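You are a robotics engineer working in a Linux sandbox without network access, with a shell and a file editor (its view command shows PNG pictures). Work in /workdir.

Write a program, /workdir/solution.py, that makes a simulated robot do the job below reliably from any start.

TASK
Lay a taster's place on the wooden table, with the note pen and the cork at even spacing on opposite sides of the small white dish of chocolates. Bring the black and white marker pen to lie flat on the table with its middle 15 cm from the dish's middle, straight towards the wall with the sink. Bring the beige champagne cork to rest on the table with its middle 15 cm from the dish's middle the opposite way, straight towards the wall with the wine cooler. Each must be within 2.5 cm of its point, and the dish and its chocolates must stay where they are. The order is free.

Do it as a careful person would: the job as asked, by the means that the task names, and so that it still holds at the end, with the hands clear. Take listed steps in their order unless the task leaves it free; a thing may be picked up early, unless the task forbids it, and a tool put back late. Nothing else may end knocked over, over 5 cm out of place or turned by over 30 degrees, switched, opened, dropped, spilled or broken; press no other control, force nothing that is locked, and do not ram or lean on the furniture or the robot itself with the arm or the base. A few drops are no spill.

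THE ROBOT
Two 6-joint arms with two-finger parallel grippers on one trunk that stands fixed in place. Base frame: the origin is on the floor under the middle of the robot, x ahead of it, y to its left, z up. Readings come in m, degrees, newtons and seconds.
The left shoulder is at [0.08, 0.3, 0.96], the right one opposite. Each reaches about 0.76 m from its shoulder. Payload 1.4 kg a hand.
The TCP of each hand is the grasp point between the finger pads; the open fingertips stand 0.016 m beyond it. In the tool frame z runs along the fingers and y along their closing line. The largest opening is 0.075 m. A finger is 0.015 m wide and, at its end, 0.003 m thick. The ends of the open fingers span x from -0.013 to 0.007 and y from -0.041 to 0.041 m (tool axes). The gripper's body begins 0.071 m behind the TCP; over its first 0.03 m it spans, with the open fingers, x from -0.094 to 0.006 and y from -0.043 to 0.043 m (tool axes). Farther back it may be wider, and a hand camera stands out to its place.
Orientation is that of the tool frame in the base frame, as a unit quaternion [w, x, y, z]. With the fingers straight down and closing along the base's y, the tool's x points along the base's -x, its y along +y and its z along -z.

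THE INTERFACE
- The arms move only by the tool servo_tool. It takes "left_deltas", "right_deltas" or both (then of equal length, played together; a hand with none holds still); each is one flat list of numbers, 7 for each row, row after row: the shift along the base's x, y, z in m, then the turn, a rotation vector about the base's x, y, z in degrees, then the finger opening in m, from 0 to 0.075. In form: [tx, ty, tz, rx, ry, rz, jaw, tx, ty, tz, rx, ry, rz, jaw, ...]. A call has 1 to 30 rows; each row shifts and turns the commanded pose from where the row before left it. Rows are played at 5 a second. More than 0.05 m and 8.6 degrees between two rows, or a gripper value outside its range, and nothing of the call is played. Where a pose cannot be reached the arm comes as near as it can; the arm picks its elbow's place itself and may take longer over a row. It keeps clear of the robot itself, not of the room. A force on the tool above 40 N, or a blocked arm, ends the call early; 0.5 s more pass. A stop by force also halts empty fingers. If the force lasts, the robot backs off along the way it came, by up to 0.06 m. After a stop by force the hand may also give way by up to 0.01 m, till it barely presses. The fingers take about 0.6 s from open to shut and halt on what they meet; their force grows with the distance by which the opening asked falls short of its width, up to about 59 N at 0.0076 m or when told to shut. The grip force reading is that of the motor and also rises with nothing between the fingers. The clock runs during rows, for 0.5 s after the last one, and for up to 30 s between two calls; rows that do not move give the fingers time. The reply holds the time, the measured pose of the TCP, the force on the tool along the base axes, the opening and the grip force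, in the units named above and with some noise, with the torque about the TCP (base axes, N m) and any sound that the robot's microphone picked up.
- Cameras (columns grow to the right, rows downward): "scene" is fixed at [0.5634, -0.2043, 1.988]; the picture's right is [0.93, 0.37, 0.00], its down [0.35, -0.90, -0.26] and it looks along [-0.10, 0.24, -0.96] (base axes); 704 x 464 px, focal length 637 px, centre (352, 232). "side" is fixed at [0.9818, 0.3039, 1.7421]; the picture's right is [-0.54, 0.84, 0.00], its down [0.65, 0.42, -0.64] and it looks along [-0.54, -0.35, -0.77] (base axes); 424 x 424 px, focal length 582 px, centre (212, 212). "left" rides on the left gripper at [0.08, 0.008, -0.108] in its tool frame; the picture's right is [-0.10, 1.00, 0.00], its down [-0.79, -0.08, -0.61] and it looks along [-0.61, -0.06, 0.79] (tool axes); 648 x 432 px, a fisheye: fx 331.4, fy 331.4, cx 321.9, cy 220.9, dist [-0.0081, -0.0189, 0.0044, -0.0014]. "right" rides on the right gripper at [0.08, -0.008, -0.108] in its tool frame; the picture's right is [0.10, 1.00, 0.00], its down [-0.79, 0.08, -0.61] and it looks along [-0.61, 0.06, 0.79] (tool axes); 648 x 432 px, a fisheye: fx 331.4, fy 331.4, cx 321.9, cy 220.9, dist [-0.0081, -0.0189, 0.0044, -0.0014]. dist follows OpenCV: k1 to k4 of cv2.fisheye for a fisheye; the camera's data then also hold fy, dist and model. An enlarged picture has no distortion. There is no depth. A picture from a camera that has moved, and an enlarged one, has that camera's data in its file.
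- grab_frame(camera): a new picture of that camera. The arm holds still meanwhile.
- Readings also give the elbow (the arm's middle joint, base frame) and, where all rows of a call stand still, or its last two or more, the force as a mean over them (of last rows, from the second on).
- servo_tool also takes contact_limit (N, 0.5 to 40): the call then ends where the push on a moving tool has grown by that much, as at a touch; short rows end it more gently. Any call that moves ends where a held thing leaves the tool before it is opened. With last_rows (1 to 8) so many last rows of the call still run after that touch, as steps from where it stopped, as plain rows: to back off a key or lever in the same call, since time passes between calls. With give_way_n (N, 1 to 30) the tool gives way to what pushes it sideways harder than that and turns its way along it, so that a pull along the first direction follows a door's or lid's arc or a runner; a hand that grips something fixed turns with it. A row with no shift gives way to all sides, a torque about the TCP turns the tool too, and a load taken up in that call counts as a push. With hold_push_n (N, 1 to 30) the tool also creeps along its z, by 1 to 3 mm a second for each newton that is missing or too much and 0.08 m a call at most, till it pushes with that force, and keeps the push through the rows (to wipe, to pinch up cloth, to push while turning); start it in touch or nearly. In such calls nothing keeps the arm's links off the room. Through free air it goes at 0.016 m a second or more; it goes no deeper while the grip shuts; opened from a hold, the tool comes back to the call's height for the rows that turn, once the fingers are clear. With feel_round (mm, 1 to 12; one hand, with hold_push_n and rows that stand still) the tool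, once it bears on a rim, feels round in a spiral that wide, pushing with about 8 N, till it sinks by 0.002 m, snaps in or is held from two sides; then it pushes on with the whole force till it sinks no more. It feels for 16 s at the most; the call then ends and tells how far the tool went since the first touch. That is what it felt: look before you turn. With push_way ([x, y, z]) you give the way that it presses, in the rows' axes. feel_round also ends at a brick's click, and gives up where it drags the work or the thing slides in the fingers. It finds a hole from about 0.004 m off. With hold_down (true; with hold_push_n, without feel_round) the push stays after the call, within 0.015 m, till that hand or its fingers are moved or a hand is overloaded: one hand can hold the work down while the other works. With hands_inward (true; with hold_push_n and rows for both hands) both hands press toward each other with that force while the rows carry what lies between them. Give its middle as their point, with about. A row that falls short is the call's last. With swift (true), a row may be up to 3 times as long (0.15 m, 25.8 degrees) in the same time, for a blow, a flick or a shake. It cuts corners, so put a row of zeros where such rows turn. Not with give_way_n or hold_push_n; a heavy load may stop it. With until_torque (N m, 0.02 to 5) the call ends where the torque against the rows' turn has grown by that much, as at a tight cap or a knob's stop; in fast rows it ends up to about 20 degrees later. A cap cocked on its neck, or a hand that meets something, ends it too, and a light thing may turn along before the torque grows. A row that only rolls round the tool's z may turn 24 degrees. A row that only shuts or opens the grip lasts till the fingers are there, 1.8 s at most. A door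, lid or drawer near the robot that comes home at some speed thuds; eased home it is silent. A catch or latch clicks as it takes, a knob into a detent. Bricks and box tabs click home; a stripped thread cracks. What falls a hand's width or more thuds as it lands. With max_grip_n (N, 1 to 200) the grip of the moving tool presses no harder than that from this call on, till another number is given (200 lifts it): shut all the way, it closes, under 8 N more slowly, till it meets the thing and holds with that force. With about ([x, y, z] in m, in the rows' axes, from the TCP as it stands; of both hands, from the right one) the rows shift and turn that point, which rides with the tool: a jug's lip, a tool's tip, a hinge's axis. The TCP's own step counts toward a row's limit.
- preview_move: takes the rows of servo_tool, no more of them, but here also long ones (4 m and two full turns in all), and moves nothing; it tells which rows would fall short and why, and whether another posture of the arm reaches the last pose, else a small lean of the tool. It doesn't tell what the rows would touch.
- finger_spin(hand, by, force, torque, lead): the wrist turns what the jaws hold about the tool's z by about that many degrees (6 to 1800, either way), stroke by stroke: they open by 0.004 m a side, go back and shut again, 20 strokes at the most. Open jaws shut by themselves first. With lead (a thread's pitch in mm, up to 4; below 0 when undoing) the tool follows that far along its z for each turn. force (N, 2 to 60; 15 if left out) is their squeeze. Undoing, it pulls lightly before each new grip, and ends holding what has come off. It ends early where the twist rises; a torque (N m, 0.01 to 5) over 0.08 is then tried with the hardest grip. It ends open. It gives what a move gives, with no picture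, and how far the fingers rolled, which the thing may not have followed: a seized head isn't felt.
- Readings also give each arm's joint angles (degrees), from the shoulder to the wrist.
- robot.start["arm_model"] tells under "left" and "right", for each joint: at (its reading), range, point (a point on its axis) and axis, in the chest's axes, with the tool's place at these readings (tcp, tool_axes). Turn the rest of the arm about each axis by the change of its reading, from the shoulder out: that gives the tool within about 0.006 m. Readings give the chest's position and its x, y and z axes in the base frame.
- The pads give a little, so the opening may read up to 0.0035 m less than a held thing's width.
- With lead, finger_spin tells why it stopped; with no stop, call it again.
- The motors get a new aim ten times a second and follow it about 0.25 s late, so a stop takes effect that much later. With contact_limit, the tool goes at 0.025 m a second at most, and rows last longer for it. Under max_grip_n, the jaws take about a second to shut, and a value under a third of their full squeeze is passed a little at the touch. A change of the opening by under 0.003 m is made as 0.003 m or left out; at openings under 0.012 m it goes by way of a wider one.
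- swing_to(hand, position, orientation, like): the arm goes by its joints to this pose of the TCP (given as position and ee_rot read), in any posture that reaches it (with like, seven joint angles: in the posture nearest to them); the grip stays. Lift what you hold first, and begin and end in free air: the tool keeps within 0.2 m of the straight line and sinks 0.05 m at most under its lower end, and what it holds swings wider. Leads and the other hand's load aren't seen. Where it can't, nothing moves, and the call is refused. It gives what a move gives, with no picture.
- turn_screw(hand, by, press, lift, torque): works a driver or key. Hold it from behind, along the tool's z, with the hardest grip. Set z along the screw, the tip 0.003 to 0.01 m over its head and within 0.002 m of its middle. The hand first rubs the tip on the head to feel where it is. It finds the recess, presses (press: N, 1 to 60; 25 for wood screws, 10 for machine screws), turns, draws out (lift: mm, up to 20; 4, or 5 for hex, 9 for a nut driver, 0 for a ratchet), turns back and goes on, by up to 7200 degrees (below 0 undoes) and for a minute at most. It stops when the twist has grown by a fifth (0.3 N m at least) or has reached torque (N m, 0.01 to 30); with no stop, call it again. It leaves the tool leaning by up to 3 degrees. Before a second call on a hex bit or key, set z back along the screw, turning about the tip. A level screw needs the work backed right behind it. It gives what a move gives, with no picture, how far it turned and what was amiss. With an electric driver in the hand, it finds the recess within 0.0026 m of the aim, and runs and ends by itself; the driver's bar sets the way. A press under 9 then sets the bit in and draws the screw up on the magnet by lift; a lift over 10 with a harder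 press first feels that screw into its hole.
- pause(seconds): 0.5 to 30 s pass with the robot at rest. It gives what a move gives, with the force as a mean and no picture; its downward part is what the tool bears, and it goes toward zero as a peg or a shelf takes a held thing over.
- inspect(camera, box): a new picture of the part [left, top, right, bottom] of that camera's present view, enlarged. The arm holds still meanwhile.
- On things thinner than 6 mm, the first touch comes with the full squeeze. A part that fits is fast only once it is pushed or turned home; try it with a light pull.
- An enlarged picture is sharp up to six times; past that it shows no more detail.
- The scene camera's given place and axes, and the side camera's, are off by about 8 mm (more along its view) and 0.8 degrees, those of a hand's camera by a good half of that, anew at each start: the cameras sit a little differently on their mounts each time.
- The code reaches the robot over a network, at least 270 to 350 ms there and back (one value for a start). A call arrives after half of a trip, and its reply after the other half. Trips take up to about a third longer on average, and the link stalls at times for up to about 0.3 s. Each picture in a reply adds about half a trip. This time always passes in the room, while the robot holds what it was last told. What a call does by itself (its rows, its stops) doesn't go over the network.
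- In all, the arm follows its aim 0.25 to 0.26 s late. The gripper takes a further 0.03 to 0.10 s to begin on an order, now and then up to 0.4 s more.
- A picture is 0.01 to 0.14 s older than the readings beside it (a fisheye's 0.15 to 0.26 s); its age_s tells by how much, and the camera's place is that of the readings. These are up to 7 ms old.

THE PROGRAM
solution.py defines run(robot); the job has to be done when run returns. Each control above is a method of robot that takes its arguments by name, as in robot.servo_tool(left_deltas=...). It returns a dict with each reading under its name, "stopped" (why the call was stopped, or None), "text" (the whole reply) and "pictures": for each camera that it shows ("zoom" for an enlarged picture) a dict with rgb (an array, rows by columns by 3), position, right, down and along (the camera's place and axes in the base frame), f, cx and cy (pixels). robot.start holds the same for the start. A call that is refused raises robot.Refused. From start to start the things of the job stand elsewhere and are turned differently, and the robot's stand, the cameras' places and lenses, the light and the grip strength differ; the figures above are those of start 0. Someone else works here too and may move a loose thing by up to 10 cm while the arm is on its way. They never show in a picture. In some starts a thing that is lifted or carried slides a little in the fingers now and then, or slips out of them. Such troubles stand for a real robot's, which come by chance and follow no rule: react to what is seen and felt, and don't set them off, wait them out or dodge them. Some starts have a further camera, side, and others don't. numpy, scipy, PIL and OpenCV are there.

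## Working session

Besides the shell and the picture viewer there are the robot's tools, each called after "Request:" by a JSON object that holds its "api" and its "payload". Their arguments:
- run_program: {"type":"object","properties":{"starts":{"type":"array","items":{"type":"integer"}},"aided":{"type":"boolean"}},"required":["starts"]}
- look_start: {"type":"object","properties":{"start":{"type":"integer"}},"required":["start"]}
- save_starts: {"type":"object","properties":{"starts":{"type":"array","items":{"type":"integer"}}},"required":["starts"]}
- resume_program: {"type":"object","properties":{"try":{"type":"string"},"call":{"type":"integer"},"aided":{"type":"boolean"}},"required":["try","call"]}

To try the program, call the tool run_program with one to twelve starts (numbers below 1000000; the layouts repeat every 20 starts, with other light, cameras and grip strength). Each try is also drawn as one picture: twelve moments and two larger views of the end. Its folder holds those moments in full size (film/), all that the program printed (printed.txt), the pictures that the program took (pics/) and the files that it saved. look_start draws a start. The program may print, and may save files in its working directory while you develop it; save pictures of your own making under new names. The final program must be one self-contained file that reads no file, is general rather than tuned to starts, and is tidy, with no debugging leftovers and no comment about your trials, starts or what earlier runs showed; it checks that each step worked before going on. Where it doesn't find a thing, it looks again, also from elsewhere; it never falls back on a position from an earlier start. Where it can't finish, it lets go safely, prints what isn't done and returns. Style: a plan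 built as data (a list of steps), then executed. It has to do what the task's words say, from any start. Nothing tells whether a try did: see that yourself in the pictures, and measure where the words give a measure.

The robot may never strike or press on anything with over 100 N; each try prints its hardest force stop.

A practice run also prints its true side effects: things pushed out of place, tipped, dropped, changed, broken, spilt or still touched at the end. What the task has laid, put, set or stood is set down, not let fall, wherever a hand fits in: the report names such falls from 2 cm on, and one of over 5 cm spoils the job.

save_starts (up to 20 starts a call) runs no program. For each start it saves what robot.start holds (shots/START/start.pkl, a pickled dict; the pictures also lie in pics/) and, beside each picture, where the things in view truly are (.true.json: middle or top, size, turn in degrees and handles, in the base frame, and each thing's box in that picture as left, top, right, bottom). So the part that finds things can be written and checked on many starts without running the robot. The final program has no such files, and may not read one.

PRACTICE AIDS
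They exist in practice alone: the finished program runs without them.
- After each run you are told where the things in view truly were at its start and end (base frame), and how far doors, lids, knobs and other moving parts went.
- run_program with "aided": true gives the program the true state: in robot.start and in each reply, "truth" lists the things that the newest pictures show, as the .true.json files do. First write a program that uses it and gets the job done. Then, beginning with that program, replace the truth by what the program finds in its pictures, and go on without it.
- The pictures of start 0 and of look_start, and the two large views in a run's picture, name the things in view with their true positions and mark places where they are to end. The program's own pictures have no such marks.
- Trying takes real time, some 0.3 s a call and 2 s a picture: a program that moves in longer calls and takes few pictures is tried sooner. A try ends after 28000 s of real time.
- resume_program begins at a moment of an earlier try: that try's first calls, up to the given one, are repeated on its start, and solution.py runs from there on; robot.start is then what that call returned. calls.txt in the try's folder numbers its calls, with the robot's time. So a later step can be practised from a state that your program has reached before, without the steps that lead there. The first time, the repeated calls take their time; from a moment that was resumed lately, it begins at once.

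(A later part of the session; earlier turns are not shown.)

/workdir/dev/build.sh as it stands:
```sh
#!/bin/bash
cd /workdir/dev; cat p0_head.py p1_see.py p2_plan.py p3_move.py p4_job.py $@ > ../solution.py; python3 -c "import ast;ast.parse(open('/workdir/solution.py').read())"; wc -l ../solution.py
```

Request:
{"api": "run_program", "payload": {"starts": [120,123,126,128,132,134]}}

```text
start 120: the program ran to its end; ended at 165 s after 92 calls; force stops 0; side effects: none; picture: runs/022_start120/film.png
truly, at the start (base frame, m): marker pen middle [0.538, -0.137, 0.929], turned -70.0 degrees; tasting table top [0.643, 0.05, 0.92], turned -90.0 degrees; champagne cork middle [0.525, 0.117, 0.944], turned -3.0 degrees; small dish middle [0.664, 0.022, 0.93], turned -90.0 degrees; left table drawer middle [0.515, 0.382, 0.799], slid to 0.0 (shut 0.0, open 0.34); right table drawer middle [0.514, -0.278, 0.799], slid to 0.0 (shut 0.0, open 0.34); tumbler middle [0.62, -0.63, 0.966], turned -90.0 degrees; spittoon middle [0.67, -0.46, 1.003], turned -100.0 degrees; dark chocolate middle [0.655, 0.043, 0.933], turned 109.0 degrees
truly, at the end (base frame, m): marker pen middle [0.667, -0.123, 0.929], turned 13.0 degrees; tasting table top [0.643, 0.05, 0.92], turned -90.0 degrees; champagne cork middle [0.665, 0.17, 0.944], turned 11.0 degrees; small dish middle [0.664, 0.022, 0.93], turned -90.0 degrees; tumbler middle [0.62, -0.63, 0.966], turned -90.0 degrees; right table drawer middle [0.514, -0.278, 0.799], slid to 0.0 (shut 0.0, open 0.34); spittoon middle [0.67, -0.46, 1.003], turned -100.0 degrees
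truly, parts that move: left table drawer slides from 0 (shut) to 340 (open) mm: 0 at the start, 0 to 0 on the way, 0 at the end; right table drawer slides from 0 (shut) to 340 (open) mm: 0 at the start, 0 to 0 on the way, 0 at the end
HOOK stale cork [0.057 0.044]
cork: the hand's camera doesn't show the cork as it was seen before
HOOK stale pen [-0.036 -0.055]
pen: the hand's camera doesn't show the pen as it was seen before
Done: the cork is 0.2 cm from its point.
Done: the pen is 0.6 cm from its point.

start 123: the program ran to its end; ended at 145 s after 83 calls; force stops 0; side effects: none; picture: runs/022_start123/film.png
truly, at the start (base frame, m): marker pen middle [0.456, -0.403, 0.929], turned -70.0 degrees; tasting table top [0.693, -0.25, 0.92], turned -90.0 degrees; champagne cork middle [0.566, -0.099, 0.944], turned 66.0 degrees; small dish middle [0.722, -0.255, 0.93], turned -90.0 degrees; left table drawer middle [0.565, 0.082, 0.799], slid to 0.0 (shut 0.0, open 0.34); right table drawer middle [0.564, -0.578, 0.799], slid to 0.0 (shut 0.0, open 0.34); jar lid middle [0.733, 0.289, 0.981], turned -94.0 degrees; aroma jar middle [0.733, 0.289, 0.952], turned -94.0 degrees; jar lid middle [0.73, 0.211, 0.981], turned -87.0 degrees; jar lid middle [0.735, 0.367, 0.981], turned -92.0 degrees; aroma jar middle [0.73, 0.211, 0.952], turned -87.0 degrees; aroma jar middle [0.735, 0.367, 0.952], turned -92.0 degrees
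truly, at the end (base frame, m): marker pen middle [0.717, -0.403, 0.929], turned -9.0 degrees; tasting table top [0.693, -0.25, 0.92], turned -90.0 degrees; champagne cork middle [0.722, -0.112, 0.944], turned 58.0 degrees; small dish middle [0.722, -0.255, 0.93], turned -90.0 degrees; right table drawer middle [0.564, -0.578, 0.799], slid to 0.0 (shut 0.0, open 0.34)
truly, parts that move: left table drawer slides from 0 (shut) to 340 (open) mm: 0 at the start, 0 to 0 on the way, 0 at the end; right table drawer slides from 0 (shut) to 340 (open) mm: 0 at the start, 0 to 0 on the way, 0 at the end
HOOK stale cork [-0.025  0.016]
HOOK stale pen [ 0.034 -0.067]
pen: the hand's camera doesn't show the pen as it was seen before
Done: the cork is 0.3 cm from its point.
Done: the pen is 0.4 cm from its point.

start 126: the program ran to its end; ended at 172 s after 98 calls; force stops 0; side effects: none; picture: runs/022_start126/film.png
truly, at the start (base frame, m): marker pen middle [0.516, -0.147, 0.929], turned -70.0 degrees; tasting table top [0.843, 0.05, 0.92], turned -90.0 degrees; champagne cork middle [0.581, 0.256, 0.944], turned 141.0 degrees; small dish middle [0.693, -0.001, 0.93], turned -90.0 degrees; right table drawer middle [0.714, -0.278, 0.799], slid to 0.0 (shut 0.0, open 0.34); left table drawer middle [0.715, 0.382, 0.799], slid to 0.0 (shut 0.0, open 0.34); aroma jar middle [0.721, 0.433, 0.952], turned -96.0 degrees; jar lid middle [0.721, 0.433, 0.981], turned -96.0 degrees; aroma jar middle [0.719, 0.511, 0.952], turned -87.0 degrees; jar lid middle [0.719, 0.511, 0.981], turned -87.0 degrees; dark chocolate middle [0.672, -0.01, 0.933], turned -157.0 degrees; dark chocolate middle [0.684, 0.02, 0.933], turned 109.0 degrees; dark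 chocolate middle [0.702, -0.022, 0.933], turned -66.0 degrees; dark chocolate middle [0.714, 0.008, 0.933], turned 23.0 degrees; aroma jar middle [0.723, 0.589, 0.952], turned -94.0 degrees; jar lid middle [0.723, 0.589, 0.981], turned -94.0 degrees
truly, at the end (base frame, m): marker pen middle [0.692, -0.153, 0.93], turned 3.0 degrees; tasting table top [0.843, 0.05, 0.92], turned -90.0 degrees; champagne cork middle [0.693, 0.146, 0.944], turned 124.0 degrees; small dish middle [0.693, -0.001, 0.93], turned -90.0 degrees
truly, parts that move: right table drawer slides from 0 (shut) to 340 (open) mm: 0 at the start, 0 to 0 on the way, 0 at the end; left table drawer slides from 0 (shut) to 340 (open) mm: 0 at the start, 0 to 0 on the way, 0 at the end
HOOK stale cork [-0.007  0.098]
cork: the hand's camera doesn't show the cork as it was seen before
HOOK stale pen [-0.027 -0.022]
pen: the pen is not where it was seen
Done: the cork is 0.2 cm from its point.
Done: the pen is 0.3 cm from its point.

start 128: the program ran to its end; ended at 164 s after 92 calls; force stops 0; side effects: none; picture: runs/022_start128/film.png
truly, at the start (base frame, m): marker pen middle [0.424, -0.118, 0.929], turned -70.0 degrees; tasting table top [0.643, 0.15, 0.92], turned -90.0 degrees; champagne cork middle [0.518, 0.211, 0.944], turned -121.0 degrees; small dish middle [0.675, -0.003, 0.93], turned -90.0 degrees; jar lid middle [0.612, 0.374, 0.981], turned -96.0 degrees; aroma jar middle [0.612, 0.374, 0.952], turned -96.0 degrees; jar lid middle [0.61, 0.452, 0.981], turned -87.0 degrees; aroma jar middle [0.61, 0.452, 0.952], turned -87.0 degrees; left table drawer middle [0.515, 0.482, 0.799], slid to 0.0 (shut 0.0, open 0.34); jar lid middle [0.614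, 0.53, 0.981], turned -94.0 degrees; aroma jar middle [0.614, 0.53, 0.952], turned -94.0 degrees; tumbler middle [0.62, -0.53, 0.966], turned -90.0 degrees; jar lid middle [0.616, 0.608, 0.981], turned -92.0 degrees; spittoon middle [0.67, -0.36, 1.003], turned -100.0 degrees; aroma jar middle [0.616, 0.608, 0.952], turned -92.0 degrees
truly, at the end (base frame, m): marker pen middle [0.678, -0.146, 0.93], turned -165.0 degrees; tasting table top [0.643, 0.15, 0.92], turned -90.0 degrees; champagne cork middle [0.681, 0.14, 0.944], turned -122.0 degrees; small dish middle [0.675, -0.003, 0.93], turned -90.0 degrees; jar lid middle [0.61, 0.452, 0.981], turned -87.0 degrees; jar lid middle [0.614, 0.53, 0.981], turned -94.0 degrees; tumbler middle [0.62, -0.53, 0.966], turned -90.0 degrees; aroma jar middle [0.61, 0.452, 0.952], turned -87.0 degrees; aroma jar middle [0.614, 0.53, 0.952], turned -94.0 degrees; jar lid middle [0.612, 0.374, 0.981], turned -96.0 degrees; jar lid middle [0.616, 0.608, 0.981], turned -92.0 degrees; aroma jar middle [0.612, 0.374, 0.952], turned -96.0 degrees; aroma jar middle [0.616, 0.608, 0.952], turned -92.0 degrees; jar lid middle [0.614, 0.686, 0.981], turned -101.0 degrees; aroma jar middle [0.614, 0.686, 0.952], turned -101.0 degrees; spittoon middle [0.67, -0.36, 1.003], turned -100.0 degrees
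truly, parts that move: left table drawer slides from 0 (shut) to 340 (open) mm: 0 at the start, 0 to 0 on the way, 0 at the end; right table drawer slides from 0 (shut) to 340 (open) mm: 0 at the start, 0 to 0 on the way, 0 at the end
HOOK stale cork [-0.054 -0.004]
cork: the hand's camera doesn't show the cork as it was seen before
HOOK stale pen [-0.005  0.059]
pen: the pen is not where it was seen
Done: the cork is 0.8 cm from its point.
Done: the pen is 0.7 cm from its point.

start 132: the program ran to its end; ended at 135 s after 78 calls; force stops 0; side effects: none; picture: runs/022_start132/film.png
truly, at the start (base frame, m): marker pen middle [0.604, -0.181, 0.929], turned -70.0 degrees; tasting table top [0.843, 0.25, 0.92], turned -90.0 degrees; champagne cork middle [0.547, 0.153, 0.944], turned 52.0 degrees; small dish middle [0.688, 0.005, 0.93], turned -90.0 degrees; dark chocolate middle [0.679, 0.026, 0.933], turned 109.0 degrees; right table drawer middle [0.714, -0.078, 0.799], slid to 0.0 (shut 0.0, open 0.34); dark chocolate middle [0.667, -0.004, 0.933], turned -157.0 degrees; dark chocolate middle [0.697, -0.016, 0.933], turned -66.0 degrees; dark chocolate middle [0.709, 0.014, 0.933], turned 23.0 degrees; left table drawer middle [0.715, 0.582, 0.799], slid to 0.0 (shut 0.0, open 0.34); aroma jar middle [0.812, 0.458, 0.952], turned -96.0 degrees; tumbler middle [0.82, -0.43, 0.966], turned -90.0 degrees
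truly, at the end (base frame, m): marker pen middle [0.684, -0.149, 0.93], turned 14.0 degrees; tasting table top [0.843, 0.25, 0.92], turned -90.0 degrees; champagne cork middle [0.686, 0.156, 0.944], turned 56.0 degrees; small dish middle [0.688, 0.005, 0.93], turned -90.0 degrees
truly, parts that move: right table drawer slides from 0 (shut) to 340 (open) mm: 0 at the start, 0 to 0 on the way, 0 at the end; left table drawer slides from 0 (shut) to 340 (open) mm: 0 at the start, 0 to 0 on the way, 0 at the end
HOOK stale cork [-0.074  0.049]
cork: the hand's camera doesn't show the cork as it was seen before
HOOK stale pen [-0.028  0.003]
Done: the cork is 0.3 cm from its point.
Done: the pen is 0.2 cm from its point.

start 134: the program ran to its end; ended at 160 s after 90 calls; force stops 0; side effects: none; picture: runs/022_start134/film.png
truly, at the start (base frame, m): marker pen middle [0.479, -0.153, 0.929], turned -70.0 degrees; tasting table top [0.793, -0.1, 0.92], turned -90.0 degrees; champagne cork middle [0.489, 0.156, 0.944], turned 82.0 degrees; small dish middle [0.672, 0.054, 0.93], turned -90.0 degrees; left table drawer middle [0.665, 0.232, 0.799], slid to 0.0 (shut 0.0, open 0.34); right table drawer middle [0.664, -0.428, 0.799], slid to 0.0 (shut 0.0, open 0.34); aroma jar middle [0.695, 0.283, 0.952], turned -96.0 degrees; aroma jar middle [0.693, 0.361, 0.952], turned -87.0 degrees; jar lid middle [0.695, 0.283, 0.981], turned -96.0 degrees; jar lid middle [0.693, 0.361, 0.981], turned -87.0 degrees; aroma jar middle [0.697, 0.439, 0.952], turned -94.0 degrees; dark chocolate middle [0.663, 0.075, 0.933], turned 109.0 degrees; jar lid middle [0.697, 0.439, 0.981], turned -94.0 degrees; dark chocolate middle [0.651, 0.045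, 0.933], turned -157.0 degrees
truly, at the end (base frame, m): marker pen middle [0.675, -0.094, 0.93], turned 20.0 degrees; tasting table top [0.793, -0.1, 0.92], turned -90.0 degrees; champagne cork middle [0.676, 0.203, 0.944], turned 70.0 degrees; small dish middle [0.672, 0.054, 0.93], turned -90.0 degrees
truly, parts that move: left table drawer slides from 0 (shut) to 340 (open) mm: 0 at the start, 0 to 0 on the way, 0 at the end; right table drawer slides from 0 (shut) to 340 (open) mm: 0 at the start, 0 to 0 on the way, 0 at the end
HOOK stale cork [-0.031  0.039]
HOOK stale pen [ 0.093 -0.029]
pen: the hand's camera doesn't show the pen as it was seen before
Done: the cork is 0.4 cm from its point.
Done: the pen is 0.6 cm from its point.
```

```bash
cd /workdir; python3 dev/tease.py 022; dev/build.sh; cp solution.py dev/final_v2.py; diff dev/final_v1.py solution.py; grep -nE "HOOK|log|open\(|truth|start [0-9]|debug" solution.py; md5sum solution.py
```

```text
('grasp', 'pen') 6
  rise on easing [0.1, 0.2, 0.2, 0.2, 0.2, 0.3]
  eased [3.3, 3.9, 3.9, 4.0, 4.0, 4.0]
  Fz at touch [4.0, 4.4, 5.4, 5.7, 6.0, 6.2]
  rise after shut (lean) [(-3.0, 14), (-2.6, 14), (-2.5, 14), (-0.6, 0), (-0.6, 7), (-0.4, 1)]
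('set_down', 'pen') 6
  rise on easing [-0.4, -0.3, 0.3, 0.5, 0.8, 1.6]
  eased [3.1, 3.4, 8.3, 8.4, 8.9, 9.1]
  Fz at touch [3.1, 3.1, 4.2, 4.2, 4.5, 6.0]
('set_down', 'cork') 6
  rise on easing [-0.3, 0.0, 0.0, 0.0, 0.5, 0.8]
  eased [3.8, 4.0, 4.0, 6.0, 7.5, 7.9]
  Fz at touch [2.3, 2.5, 3.1, 4.1, 4.4, 4.6]
979 ../solution.py
683c683
<         """Sink in small steps till the hand stands on something near the expected height, then ease off.
---
>         """Sink in small steps till the hand stands on something near the expected height; stay in light touch.
699c699
<                 self.play([shifted(self.aim, pressed)])
---
>                 self.play([shifted(self.aim, 0.7 * pressed)])
170:        mask = cv2.morphologyEx((score > level).astype(np.uint8), cv2.MORPH_CLOSE, BRUSH)
171:        core = cv2.morphologyEx(mask, cv2.MORPH_OPEN, cv2.getStructuringElement(cv2.MORPH_ELLIPSE, (bridge, bridge)))
260:        greyness = [np.log(colour[2] / colour[0]) for colour in strips]
311:        slopes = np.stack(np.gradient(cv2.GaussianBlur(np.log(view.rgb + 10), (0, 0), blur), axis=(1, 0)), axis=-1)
323:    colours = np.log(cv2.GaussianBlur(view.colours(grid), (0, 0), 0.7) + 8)
330:    other = cv2.morphologyEx((on_table & ~bare & view.shows(grid)).astype(np.uint8), cv2.MORPH_OPEN, np.ones((2, 2)))
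17d008ff0c73bdf70ef9c80c1a0801f9  solution.py
```

Request:
{"api": "run_program", "payload": {"starts": [4200,53161,7782,90123,31444,265,880006,1727,64508,2349]}}

```text
start 4200: the program ran to its end; ended at 129 s after 76 calls; force stops 0; side effects: none; picture: runs/023_start4200/film.png
truly, at the start (base frame, m): marker pen middle [0.538, -0.137, 0.929], turned -70.0 degrees; tasting table top [0.643, 0.05, 0.92], turned -90.0 degrees; champagne cork middle [0.525, 0.117, 0.944], turned -3.0 degrees; small dish middle [0.664, 0.022, 0.93], turned -90.0 degrees; left table drawer middle [0.515, 0.382, 0.799], slid to 0.0 (shut 0.0, open 0.34); right table drawer middle [0.514, -0.278, 0.799], slid to 0.0 (shut 0.0, open 0.34); tumbler middle [0.62, -0.63, 0.966], turned -90.0 degrees; spittoon middle [0.67, -0.46, 1.003], turned -100.0 degrees; dark chocolate middle [0.655, 0.043, 0.933], turned 109.0 degrees
truly, at the end (base frame, m): marker pen middle [0.664, -0.124, 0.929], turned 13.0 degrees; tasting table top [0.643, 0.05, 0.92], turned -90.0 degrees; champagne cork middle [0.663, 0.173, 0.944], turned 10.0 degrees; small dish middle [0.664, 0.022, 0.93], turned -90.0 degrees; tumbler middle [0.62, -0.63, 0.966], turned -90.0 degrees; right table drawer middle [0.514, -0.278, 0.799], slid to 0.0 (shut 0.0, open 0.34); spittoon middle [0.67, -0.46, 1.003], turned -100.0 degrees
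truly, parts that move: left table drawer slides from 0 (shut) to 340 (open) mm: 0 at the start, 0 to 0 on the way, 0 at the end; right table drawer slides from 0 (shut) to 340 (open) mm: 0 at the start, 0 to 0 on the way, 0 at the end
Done: the cork is 0.1 cm from its point.
Done: the pen is 0.6 cm from its point.

start 53161: the program ran to its end; ended at 130 s after 77 calls; force stops 0; side effects: none; picture: runs/023_start53161/film.png
truly, at the start (base frame, m): marker pen middle [0.533, -0.204, 0.929], turned -70.0 degrees; tasting table top [0.693, 0.0, 0.92], turned -90.0 degrees; champagne cork middle [0.42, 0.107, 0.944], turned -101.0 degrees; small dish middle [0.639, -0.044, 0.93], turned -90.0 degrees; left table drawer middle [0.565, 0.332, 0.799], slid to 0.0 (shut 0.0, open 0.34); jar lid middle [0.66, 0.342, 0.981], turned -87.0 degrees; jar lid middle [0.662, 0.264, 0.981], turned -96.0 degrees; aroma jar middle [0.66, 0.342, 0.952], turned -87.0 degrees; aroma jar middle [0.662, 0.264, 0.952], turned -96.0 degrees; jar lid middle [0.664, 0.42, 0.981], turned -94.0 degrees; aroma jar middle [0.664, 0.42, 0.952], turned -94.0 degrees; jar lid middle [0.666, 0.498, 0.981], turned -92.0 degrees; aroma jar middle [0.666, 0.498, 0.952], turned -92.0 degrees; right table drawer middle [0.564, -0.328, 0.799], slid to 0.0 (shut 0.0, open 0.34)
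truly, at the end (base frame, m): marker pen middle [0.644, -0.192, 0.929], turned 10.0 degrees; tasting table top [0.693, 0.0, 0.92], turned -90.0 degrees; champagne cork middle [0.646, 0.105, 0.944], turned -85.0 degrees; small dish middle [0.639, -0.044, 0.93], turned -90.0 degrees; jar lid middle [0.666, 0.498, 0.981], turned -92.0 degrees; jar lid middle [0.664, 0.42, 0.981], turned -94.0 degrees; aroma jar middle [0.666, 0.498, 0.952], turned -92.0 degrees; aroma jar middle [0.664, 0.42, 0.952], turned -94.0 degrees; left table drawer middle [0.565, 0.332, 0.799], slid to 0.0 (shut 0.0, open 0.34); right table drawer middle [0.564, -0.328, 0.799], slid to 0.0 (shut 0.0, open 0.34); jar lid middle [0.66, 0.342, 0.981], turned -87.0 degrees; aroma jar middle [0.66, 0.342, 0.952], turned -87.0 degrees
truly, parts that move: left table drawer slides from 0 (shut) to 340 (open) mm: 0 at the start, 0 to 0 on the way, 0 at the end; right table drawer slides from 0 (shut) to 340 (open) mm: 0 at the start, 0 to 0 on the way, 0 at the end
Done: the cork is 0.7 cm from its point.
Done: the pen is 0.9 cm from its point.

start 7782: the program ran to its end; ended at 133 s after 80 calls; force stops 0; side effects: none; picture: runs/023_start7782/film.png
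truly, at the start (base frame, m): marker pen middle [0.459, -0.451, 0.929], turned -70.0 degrees; tasting table top [0.693, -0.25, 0.92], turned -90.0 degrees; champagne cork middle [0.404, -0.134, 0.944], turned 88.0 degrees; small dish middle [0.568, -0.266, 0.93], turned -90.0 degrees; jar lid middle [0.664, 0.313, 0.981], turned -101.0 degrees; aroma jar middle [0.664, 0.313, 0.952], turned -101.0 degrees; jar lid middle [0.666, 0.235, 0.981], turned -92.0 degrees; dark chocolate middle [0.547, -0.275, 0.933], turned -157.0 degrees; aroma jar middle [0.666, 0.235, 0.952], turned -92.0 degrees; jar lid middle [0.664, 0.157, 0.981], turned -94.0 degrees; dark chocolate middle [0.577, -0.287, 0.933], turned -66.0 degrees; aroma jar middle [0.664, 0.157, 0.952], turned -94.0 degrees; dark chocolate middle [0.559, -0.245, 0.933], turned 109.0 degrees; left table drawer middle [0.565, 0.082, 0.799], slid to 0.0 (shut 0.0, open 0.34); right table drawer middle [0.564, -0.578, 0.799], slid to 0.0 (shut 0.0, open 0.34); dark chocolate middle [0.589, -0.257, 0.933], turned 23.0 degrees
truly, at the end (base frame, m): marker pen middle [0.566, -0.419, 0.929], turned -23.0 degrees; tasting table top [0.693, -0.25, 0.92], turned -90.0 degrees; champagne cork middle [0.571, -0.116, 0.944], turned 88.0 degrees; small dish middle [0.568, -0.266, 0.93], turned -90.0 degrees; dark chocolate middle [0.547, -0.275, 0.933], turned -157.0 degrees; dark chocolate middle [0.577, -0.287, 0.933], turned -66.0 degrees; right table drawer middle [0.564, -0.578, 0.799], slid to 0.0 (shut 0.0, open 0.34); dark chocolate middle [0.559, -0.245, 0.933], turned 109.0 degrees; dark chocolate middle [0.589, -0.257, 0.933], turned 23.0 degrees
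truly, parts that move: left table drawer slides from 0 (shut) to 340 (open) mm: 0 at the start, 0 to 0 on the way, 0 at the end; right table drawer slides from 0 (shut) to 340 (open) mm: 0 at the start, 0 to 0 on the way, 0 at the end
Done: the cork is 0.3 cm from its point.
Done: the pen is 0.3 cm from its point.

start 90123: the program ran to its end; ended at 126 s after 73 calls; force stops 0; side effects: none; picture: runs/023_start90123/film.png
truly, at the start (base frame, m): marker pen middle [0.456, -0.403, 0.929], turned -70.0 degrees; tasting table top [0.693, -0.25, 0.92], turned -90.0 degrees; champagne cork middle [0.566, -0.099, 0.944], turned 66.0 degrees; small dish middle [0.722, -0.255, 0.93], turned -90.0 degrees; left table drawer middle [0.565, 0.082, 0.799], slid to 0.0 (shut 0.0, open 0.34); right table drawer middle [0.564, -0.578, 0.799], slid to 0.0 (shut 0.0, open 0.34); jar lid middle [0.733, 0.289, 0.981], turned -94.0 degrees; aroma jar middle [0.733, 0.289, 0.952], turned -94.0 degrees; jar lid middle [0.73, 0.211, 0.981], turned -87.0 degrees; jar lid middle [0.735, 0.367, 0.981], turned -92.0 degrees; aroma jar middle [0.73, 0.211, 0.952], turned -87.0 degrees; aroma jar middle [0.735, 0.367, 0.952], turned -92.0 degrees
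truly, at the end (base frame, m): marker pen middle [0.714, -0.409, 0.929], turned -10.0 degrees; tasting table top [0.693, -0.25, 0.92], turned -90.0 degrees; champagne cork middle [0.715, -0.109, 0.944], turned 63.0 degrees; small dish middle [0.722, -0.255, 0.93], turned -90.0 degrees; right table drawer middle [0.564, -0.578, 0.799], slid to 0.0 (shut 0.0, open 0.34)
truly, parts that move: left table drawer slides from 0 (shut) to 340 (open) mm: 0 at the start, 0 to 0 on the way, 0 at the end; right table drawer slides from 0 (shut) to 340 (open) mm: 0 at the start, 0 to 0 on the way, 0 at the end
Done: the cork is 0.9 cm from its point.
Done: the pen is 0.7 cm from its point.

start 31444: the program ran to its end; ended at 130 s after 77 calls; force stops 0; side effects: none; picture: runs/023_start31444/film.png
truly, at the start (base frame, m): marker pen middle [0.55, -0.245, 0.929], turned -70.0 degrees; tasting table top [0.693, -0.1, 0.92], turned -90.0 degrees; champagne cork middle [0.54, 0.043, 0.944], turned 51.0 degrees; small dish middle [0.66, -0.013, 0.93], turned -90.0 degrees; left table drawer middle [0.565, 0.232, 0.799], slid to 0.0 (shut 0.0, open 0.34); right table drawer middle [0.564, -0.428, 0.799], slid to 0.0 (shut 0.0, open 0.34)
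truly, at the end (base frame, m): marker pen middle [0.664, -0.16, 0.929], turned 13.0 degrees; tasting table top [0.693, -0.1, 0.92], turned -90.0 degrees; champagne cork middle [0.661, 0.136, 0.944], turned 66.0 degrees; small dish middle [0.66, -0.013, 0.93], turned -90.0 degrees; right table drawer middle [0.564, -0.428, 0.799], slid to 0.0 (shut 0.0, open 0.34)
truly, parts that move: left table drawer slides from 0 (shut) to 340 (open) mm: 0 at the start, 0 to 0 on the way, 0 at the end; right table drawer slides from 0 (shut) to 340 (open) mm: 0 at the start, 0 to 0 on the way, 0 at the end
Done: the cork is 0.2 cm from its point.
Done: the pen is 0.5 cm from its point.

start 265: the program ran to its end; ended at 120 s after 72 calls; force stops 0; side effects: none; picture: runs/023_start265/film.png
truly, at the start (base frame, m): marker pen middle [0.447, -0.037, 0.929], turned -70.0 degrees; tasting table top [0.693, 0.2, 0.92], turned -90.0 degrees; champagne cork middle [0.366, 0.232, 0.944], turned -116.0 degrees; small dish middle [0.635, 0.126, 0.93], turned -90.0 degrees; dark chocolate middle [0.626, 0.147, 0.933], turned 109.0 degrees; dark chocolate middle [0.614, 0.117, 0.933], turned -157.0 degrees; dark chocolate middle [0.656, 0.135, 0.933], turned 23.0 degrees; dark chocolate middle [0.644, 0.105, 0.933], turned -66.0 degrees; left table drawer middle [0.565, 0.532, 0.799], slid to 0.0 (shut 0.0, open 0.34); jar lid middle [0.662, 0.528, 0.981], turned -96.0 degrees; aroma jar middle [0.662, 0.528, 0.952], turned -96.0 degrees; tumbler middle [0.67, -0.48, 0.966], turned -90.0 degrees
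truly, at the end (base frame, m): marker pen middle [0.625, -0.024, 0.929], turned -32.0 degrees; tasting table top [0.693, 0.2, 0.92], turned -90.0 degrees; champagne cork middle [0.639, 0.281, 0.944], turned -95.0 degrees; small dish middle [0.635, 0.126, 0.93], turned -90.0 degrees; left table drawer middle [0.565, 0.532, 0.799], slid to 0.0 (shut 0.0, open 0.34); jar lid middle [0.662, 0.528, 0.981], turned -96.0 degrees; aroma jar middle [0.662, 0.528, 0.952], turned -96.0 degrees; jar lid middle [0.66, 0.606, 0.981], turned -87.0 degrees; tumbler middle [0.67, -0.48, 0.966], turned -90.0 degrees; aroma jar middle [0.66, 0.606, 0.952], turned -87.0 degrees
truly, parts that move: left table drawer slides from 0 (shut) to 340 (open) mm: 0 at the start, 0 to 0 on the way, 0 at the end; right table drawer slides from 0 (shut) to 340 (open) mm: 0 at the start, 0 to 0 on the way, 0 at the end
Done: the cork is 0.5 cm from its point.
Done: the pen is 0.6 cm from its point.

start 880006: the program ran to its end; ended at 140 s after 78 calls; force stops 0; side effects: none; picture: runs/023_start880006/film.png
truly, at the start (base frame, m): marker pen middle [0.516, -0.147, 0.929], turned -70.0 degrees; tasting table top [0.843, 0.05, 0.92], turned -90.0 degrees; champagne cork middle [0.581, 0.256, 0.944], turned 141.0 degrees; small dish middle [0.693, -0.001, 0.93], turned -90.0 degrees; right table drawer middle [0.714, -0.278, 0.799], slid to 0.0 (shut 0.0, open 0.34); left table drawer middle [0.715, 0.382, 0.799], slid to 0.0 (shut 0.0, open 0.34); aroma jar middle [0.721, 0.433, 0.952], turned -96.0 degrees; jar lid middle [0.721, 0.433, 0.981], turned -96.0 degrees; aroma jar middle [0.719, 0.511, 0.952], turned -87.0 degrees; jar lid middle [0.719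, 0.511, 0.981], turned -87.0 degrees; dark chocolate middle [0.684, 0.02, 0.933], turned 109.0 degrees; dark chocolate middle [0.672, -0.01, 0.933], turned -157.0 degrees; dark chocolate middle [0.702, -0.022, 0.933], turned -66.0 degrees; dark chocolate middle [0.714, 0.008, 0.933], turned 23.0 degrees; aroma jar middle [0.723, 0.589, 0.952], turned -94.0 degrees; jar lid middle [0.723, 0.589, 0.981], turned -94.0 degrees
truly, at the end (base frame, m): marker pen middle [0.691, -0.151, 0.93], turned 13.0 degrees; tasting table top [0.843, 0.05, 0.92], turned -90.0 degrees; champagne cork middle [0.691, 0.147, 0.944], turned 136.0 degrees; small dish middle [0.693, -0.001, 0.93], turned -90.0 degrees
truly, parts that move: right table drawer slides from 0 (shut) to 340 (open) mm: 0 at the start, 0 to 0 on the way, 0 at the end; left table drawer slides from 0 (shut) to 340 (open) mm: 0 at the start, 0 to 0 on the way, 0 at the end
Done: the cork is 0.4 cm from its point.
Done: the pen is 0.2 cm from its point.

start 1727: the program ran to its end; ended at 141 s after 80 calls; force stops 0; side effects: none; picture: runs/023_start1727/film.png
truly, at the start (base frame, m): marker pen middle [0.429, -0.194, 0.929], turned -70.0 degrees; tasting table top [0.643, 0.05, 0.92], turned -90.0 degrees; champagne cork middle [0.397, 0.193, 0.944], turned 7.0 degrees; small dish middle [0.587, -0.047, 0.93], turned -90.0 degrees; jar lid middle [0.612, 0.31, 0.981], turned -96.0 degrees; aroma jar middle [0.612, 0.31, 0.952], turned -96.0 degrees; jar lid middle [0.61, 0.388, 0.981], turned -87.0 degrees; left table drawer middle [0.515, 0.382, 0.799], slid to 0.0 (shut 0.0, open 0.34); aroma jar middle [0.61, 0.388, 0.952], turned -87.0 degrees; jar lid middle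 [0.614, 0.466, 0.981], turned -94.0 degrees; aroma jar middle [0.614, 0.466, 0.952], turned -94.0 degrees; right table drawer middle [0.514, -0.278, 0.799], slid to 0.0 (shut 0.0, open 0.34); jar lid middle [0.616, 0.544, 0.981], turned -92.0 degrees; aroma jar middle [0.616, 0.544, 0.952], turned -92.0 degrees; tumbler middle [0.62, -0.63, 0.966], turned -90.0 degrees; spittoon middle [0.67, -0.46, 1.003], turned -100.0 degrees
truly, at the end (base frame, m): marker pen middle [0.585, -0.187, 0.93], turned 13.0 degrees; tasting table top [0.643, 0.05, 0.92], turned -90.0 degrees; champagne cork middle [0.591, 0.109, 0.944], turned 2.0 degrees; small dish middle [0.587, -0.047, 0.93], turned -90.0 degrees; jar lid middle [0.614, 0.466, 0.981], turned -94.0 degrees; jar lid middle [0.616, 0.544, 0.981], turned -92.0 degrees; left table drawer middle [0.515, 0.382, 0.799], slid to 0.0 (shut 0.0, open 0.34); aroma jar middle [0.614, 0.466, 0.952], turned -94.0 degrees; jar lid middle [0.61, 0.388, 0.981], turned -87.0 degrees; aroma jar middle [0.616, 0.544, 0.952], turned -92.0 degrees; right table drawer middle [0.514, -0.278, 0.799], slid to 0.0 (shut 0.0, open 0.34); aroma jar middle [0.61, 0.388, 0.952], turned -87.0 degrees; jar lid middle [0.614, 0.622, 0.981], turned -101.0 degrees; aroma jar middle [0.614, 0.622, 0.952], turned -101.0 degrees; tumbler middle [0.62, -0.63, 0.966], turned -90.0 degrees; spittoon middle [0.67, -0.46, 1.003], turned -100.0 degrees
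truly, parts that move: left table drawer slides from 0 (shut) to 340 (open) mm: 0 at the start, 0 to 0 on the way, 0 at the end; right table drawer slides from 0 (shut) to 340 (open) mm: 0 at the start, 0 to 0 on the way, 0 at the end
Done: the cork is 0.5 cm from its point.
Done: the pen is 1.3 cm from its point.

start 64508: the program ran to its end; ended at 131 s after 77 calls; force stops 0; side effects: none; picture: runs/023_start64508/film.png
truly, at the start (base frame, m): marker pen middle [0.424, -0.118, 0.929], turned -70.0 degrees; tasting table top [0.643, 0.15, 0.92], turned -90.0 degrees; champagne cork middle [0.518, 0.211, 0.944], turned -121.0 degrees; small dish middle [0.675, -0.003, 0.93], turned -90.0 degrees; jar lid middle [0.612, 0.374, 0.981], turned -96.0 degrees; aroma jar middle [0.612, 0.374, 0.952], turned -96.0 degrees; jar lid middle [0.61, 0.452, 0.981], turned -87.0 degrees; aroma jar middle [0.61, 0.452, 0.952], turned -87.0 degrees; left table drawer middle [0.515, 0.482, 0.799], slid to 0.0 (shut 0.0, open 0.34); jar lid middle [0.614, 0.53, 0.981], turned -94.0 degrees; aroma jar middle [0.614, 0.53, 0.952], turned -94.0 degrees; tumbler middle [0.62, -0.53, 0.966], turned -90.0 degrees; jar lid middle [0.616, 0.608, 0.981], turned -92.0 degrees; spittoon middle [0.67, -0.36, 1.003], turned -100.0 degrees; aroma jar middle [0.616, 0.608, 0.952], turned -92.0 degrees
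truly, at the end (base frame, m): marker pen middle [0.675, -0.148, 0.93], turned 14.0 degrees; tasting table top [0.643, 0.15, 0.92], turned -90.0 degrees; champagne cork middle [0.674, 0.141, 0.944], turned -122.0 degrees; small dish middle [0.675, -0.003, 0.93], turned -90.0 degrees; jar lid middle [0.61, 0.452, 0.981], turned -87.0 degrees; jar lid middle [0.614, 0.53, 0.981], turned -94.0 degrees; aroma jar middle [0.61, 0.452, 0.952], turned -87.0 degrees; aroma jar middle [0.614, 0.53, 0.952], turned -94.0 degrees; tumbler middle [0.62, -0.53, 0.966], turned -90.0 degrees; jar lid middle [0.616, 0.608, 0.981], turned -92.0 degrees; jar lid middle [0.612, 0.374, 0.981], turned -96.0 degrees; aroma jar middle [0.616, 0.608, 0.952], turned -92.0 degrees; aroma jar middle [0.612, 0.374, 0.952], turned -96.0 degrees; jar lid middle [0.614, 0.686, 0.981], turned -101.0 degrees; aroma jar middle [0.614, 0.686, 0.952], turned -101.0 degrees; spittoon middle [0.67, -0.36, 1.003], turned -100.0 degrees
truly, parts that move: left table drawer slides from 0 (shut) to 340 (open) mm: 0 at the start, 0 to 0 on the way, 0 at the end; right table drawer slides from 0 (shut) to 340 (open) mm: 0 at the start, 0 to 0 on the way, 0 at the end
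Done: the cork is 0.7 cm from its point.
Done: the pen is 0.7 cm from its point.

start 2349: the program ran to its end; ended at 121 s after 73 calls; force stops 0; side effects: none; picture: runs/023_start2349/film.png
truly, at the start (base frame, m): marker pen middle [0.527, -0.155, 0.929], turned -70.0 degrees; tasting table top [0.643, 0.05, 0.92], turned -90.0 degrees; champagne cork middle [0.377, 0.227, 0.944], turned 6.0 degrees; small dish middle [0.632, 0.114, 0.93], turned -90.0 degrees; left table drawer middle [0.515, 0.382, 0.799], slid to 0.0 (shut 0.0, open 0.34); jar lid middle [0.645, 0.433, 0.981], turned -96.0 degrees; dark chocolate middle [0.623, 0.135, 0.933], turned 109.0 degrees; aroma jar middle [0.645, 0.433, 0.952], turned -96.0 degrees; dark chocolate middle [0.611, 0.105, 0.933], turned -157.0 degrees; jar lid middle [0.643, 0.511, 0.981], turned -87.0 degrees; dark chocolate middle [0.653, 0.123, 0.933], turned 23.0 degrees; aroma jar middle [0.643, 0.511, 0.952], turned -87.0 degrees; dark chocolate middle [0.641, 0.093, 0.933], turned -66.0 degrees; right table drawer middle [0.514, -0.278, 0.799], slid to 0.0 (shut 0.0, open 0.34); tumbler middle [0.62, -0.63, 0.966], turned -90.0 degrees; spittoon middle [0.67, -0.46, 1.003], turned -100.0 degrees
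truly, at the end (base frame, m): marker pen middle [0.639, -0.032, 0.93], turned 25.0 degrees; tasting table top [0.643, 0.05, 0.92], turned -90.0 degrees; champagne cork middle [0.63, 0.253, 0.944], turned 15.0 degrees; small dish middle [0.632, 0.114, 0.93], turned -90.0 degrees; left table drawer middle [0.515, 0.382, 0.799], slid to 0.0 (shut 0.0, open 0.34); jar lid middle [0.643, 0.511, 0.981], turned -87.0 degrees; jar lid middle [0.645, 0.433, 0.981], turned -96.0 degrees; aroma jar middle [0.643, 0.511, 0.952], turned -87.0 degrees; aroma jar middle [0.645, 0.433, 0.952], turned -96.0 degrees; tumbler middle [0.62, -0.63, 0.966], turned -90.0 degrees; jar lid middle [0.647, 0.589, 0.981], turned -94.0 degrees; aroma jar middle [0.647, 0.589, 0.952], turned -94.0 degrees; right table drawer middle [0.514, -0.278, 0.799], slid to 0.0 (shut 0.0, open 0.34); spittoon middle [0.67, -0.46, 1.003], turned -100.0 degrees; jar lid middle [0.649, 0.667, 0.981], turned -92.0 degrees; aroma jar middle [0.649, 0.667, 0.952], turned -92.0 degrees
truly, parts that move: left table drawer slides from 0 (shut) to 340 (open) mm: 0 at the start, 0 to 0 on the way, 0 at the end; right table drawer slides from 0 (shut) to 340 (open) mm: 0 at the start, 0 to 0 on the way, 0 at the end
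Done: the cork is 1.1 cm from its point.
Done: the pen is 0.8 cm from its point.
```

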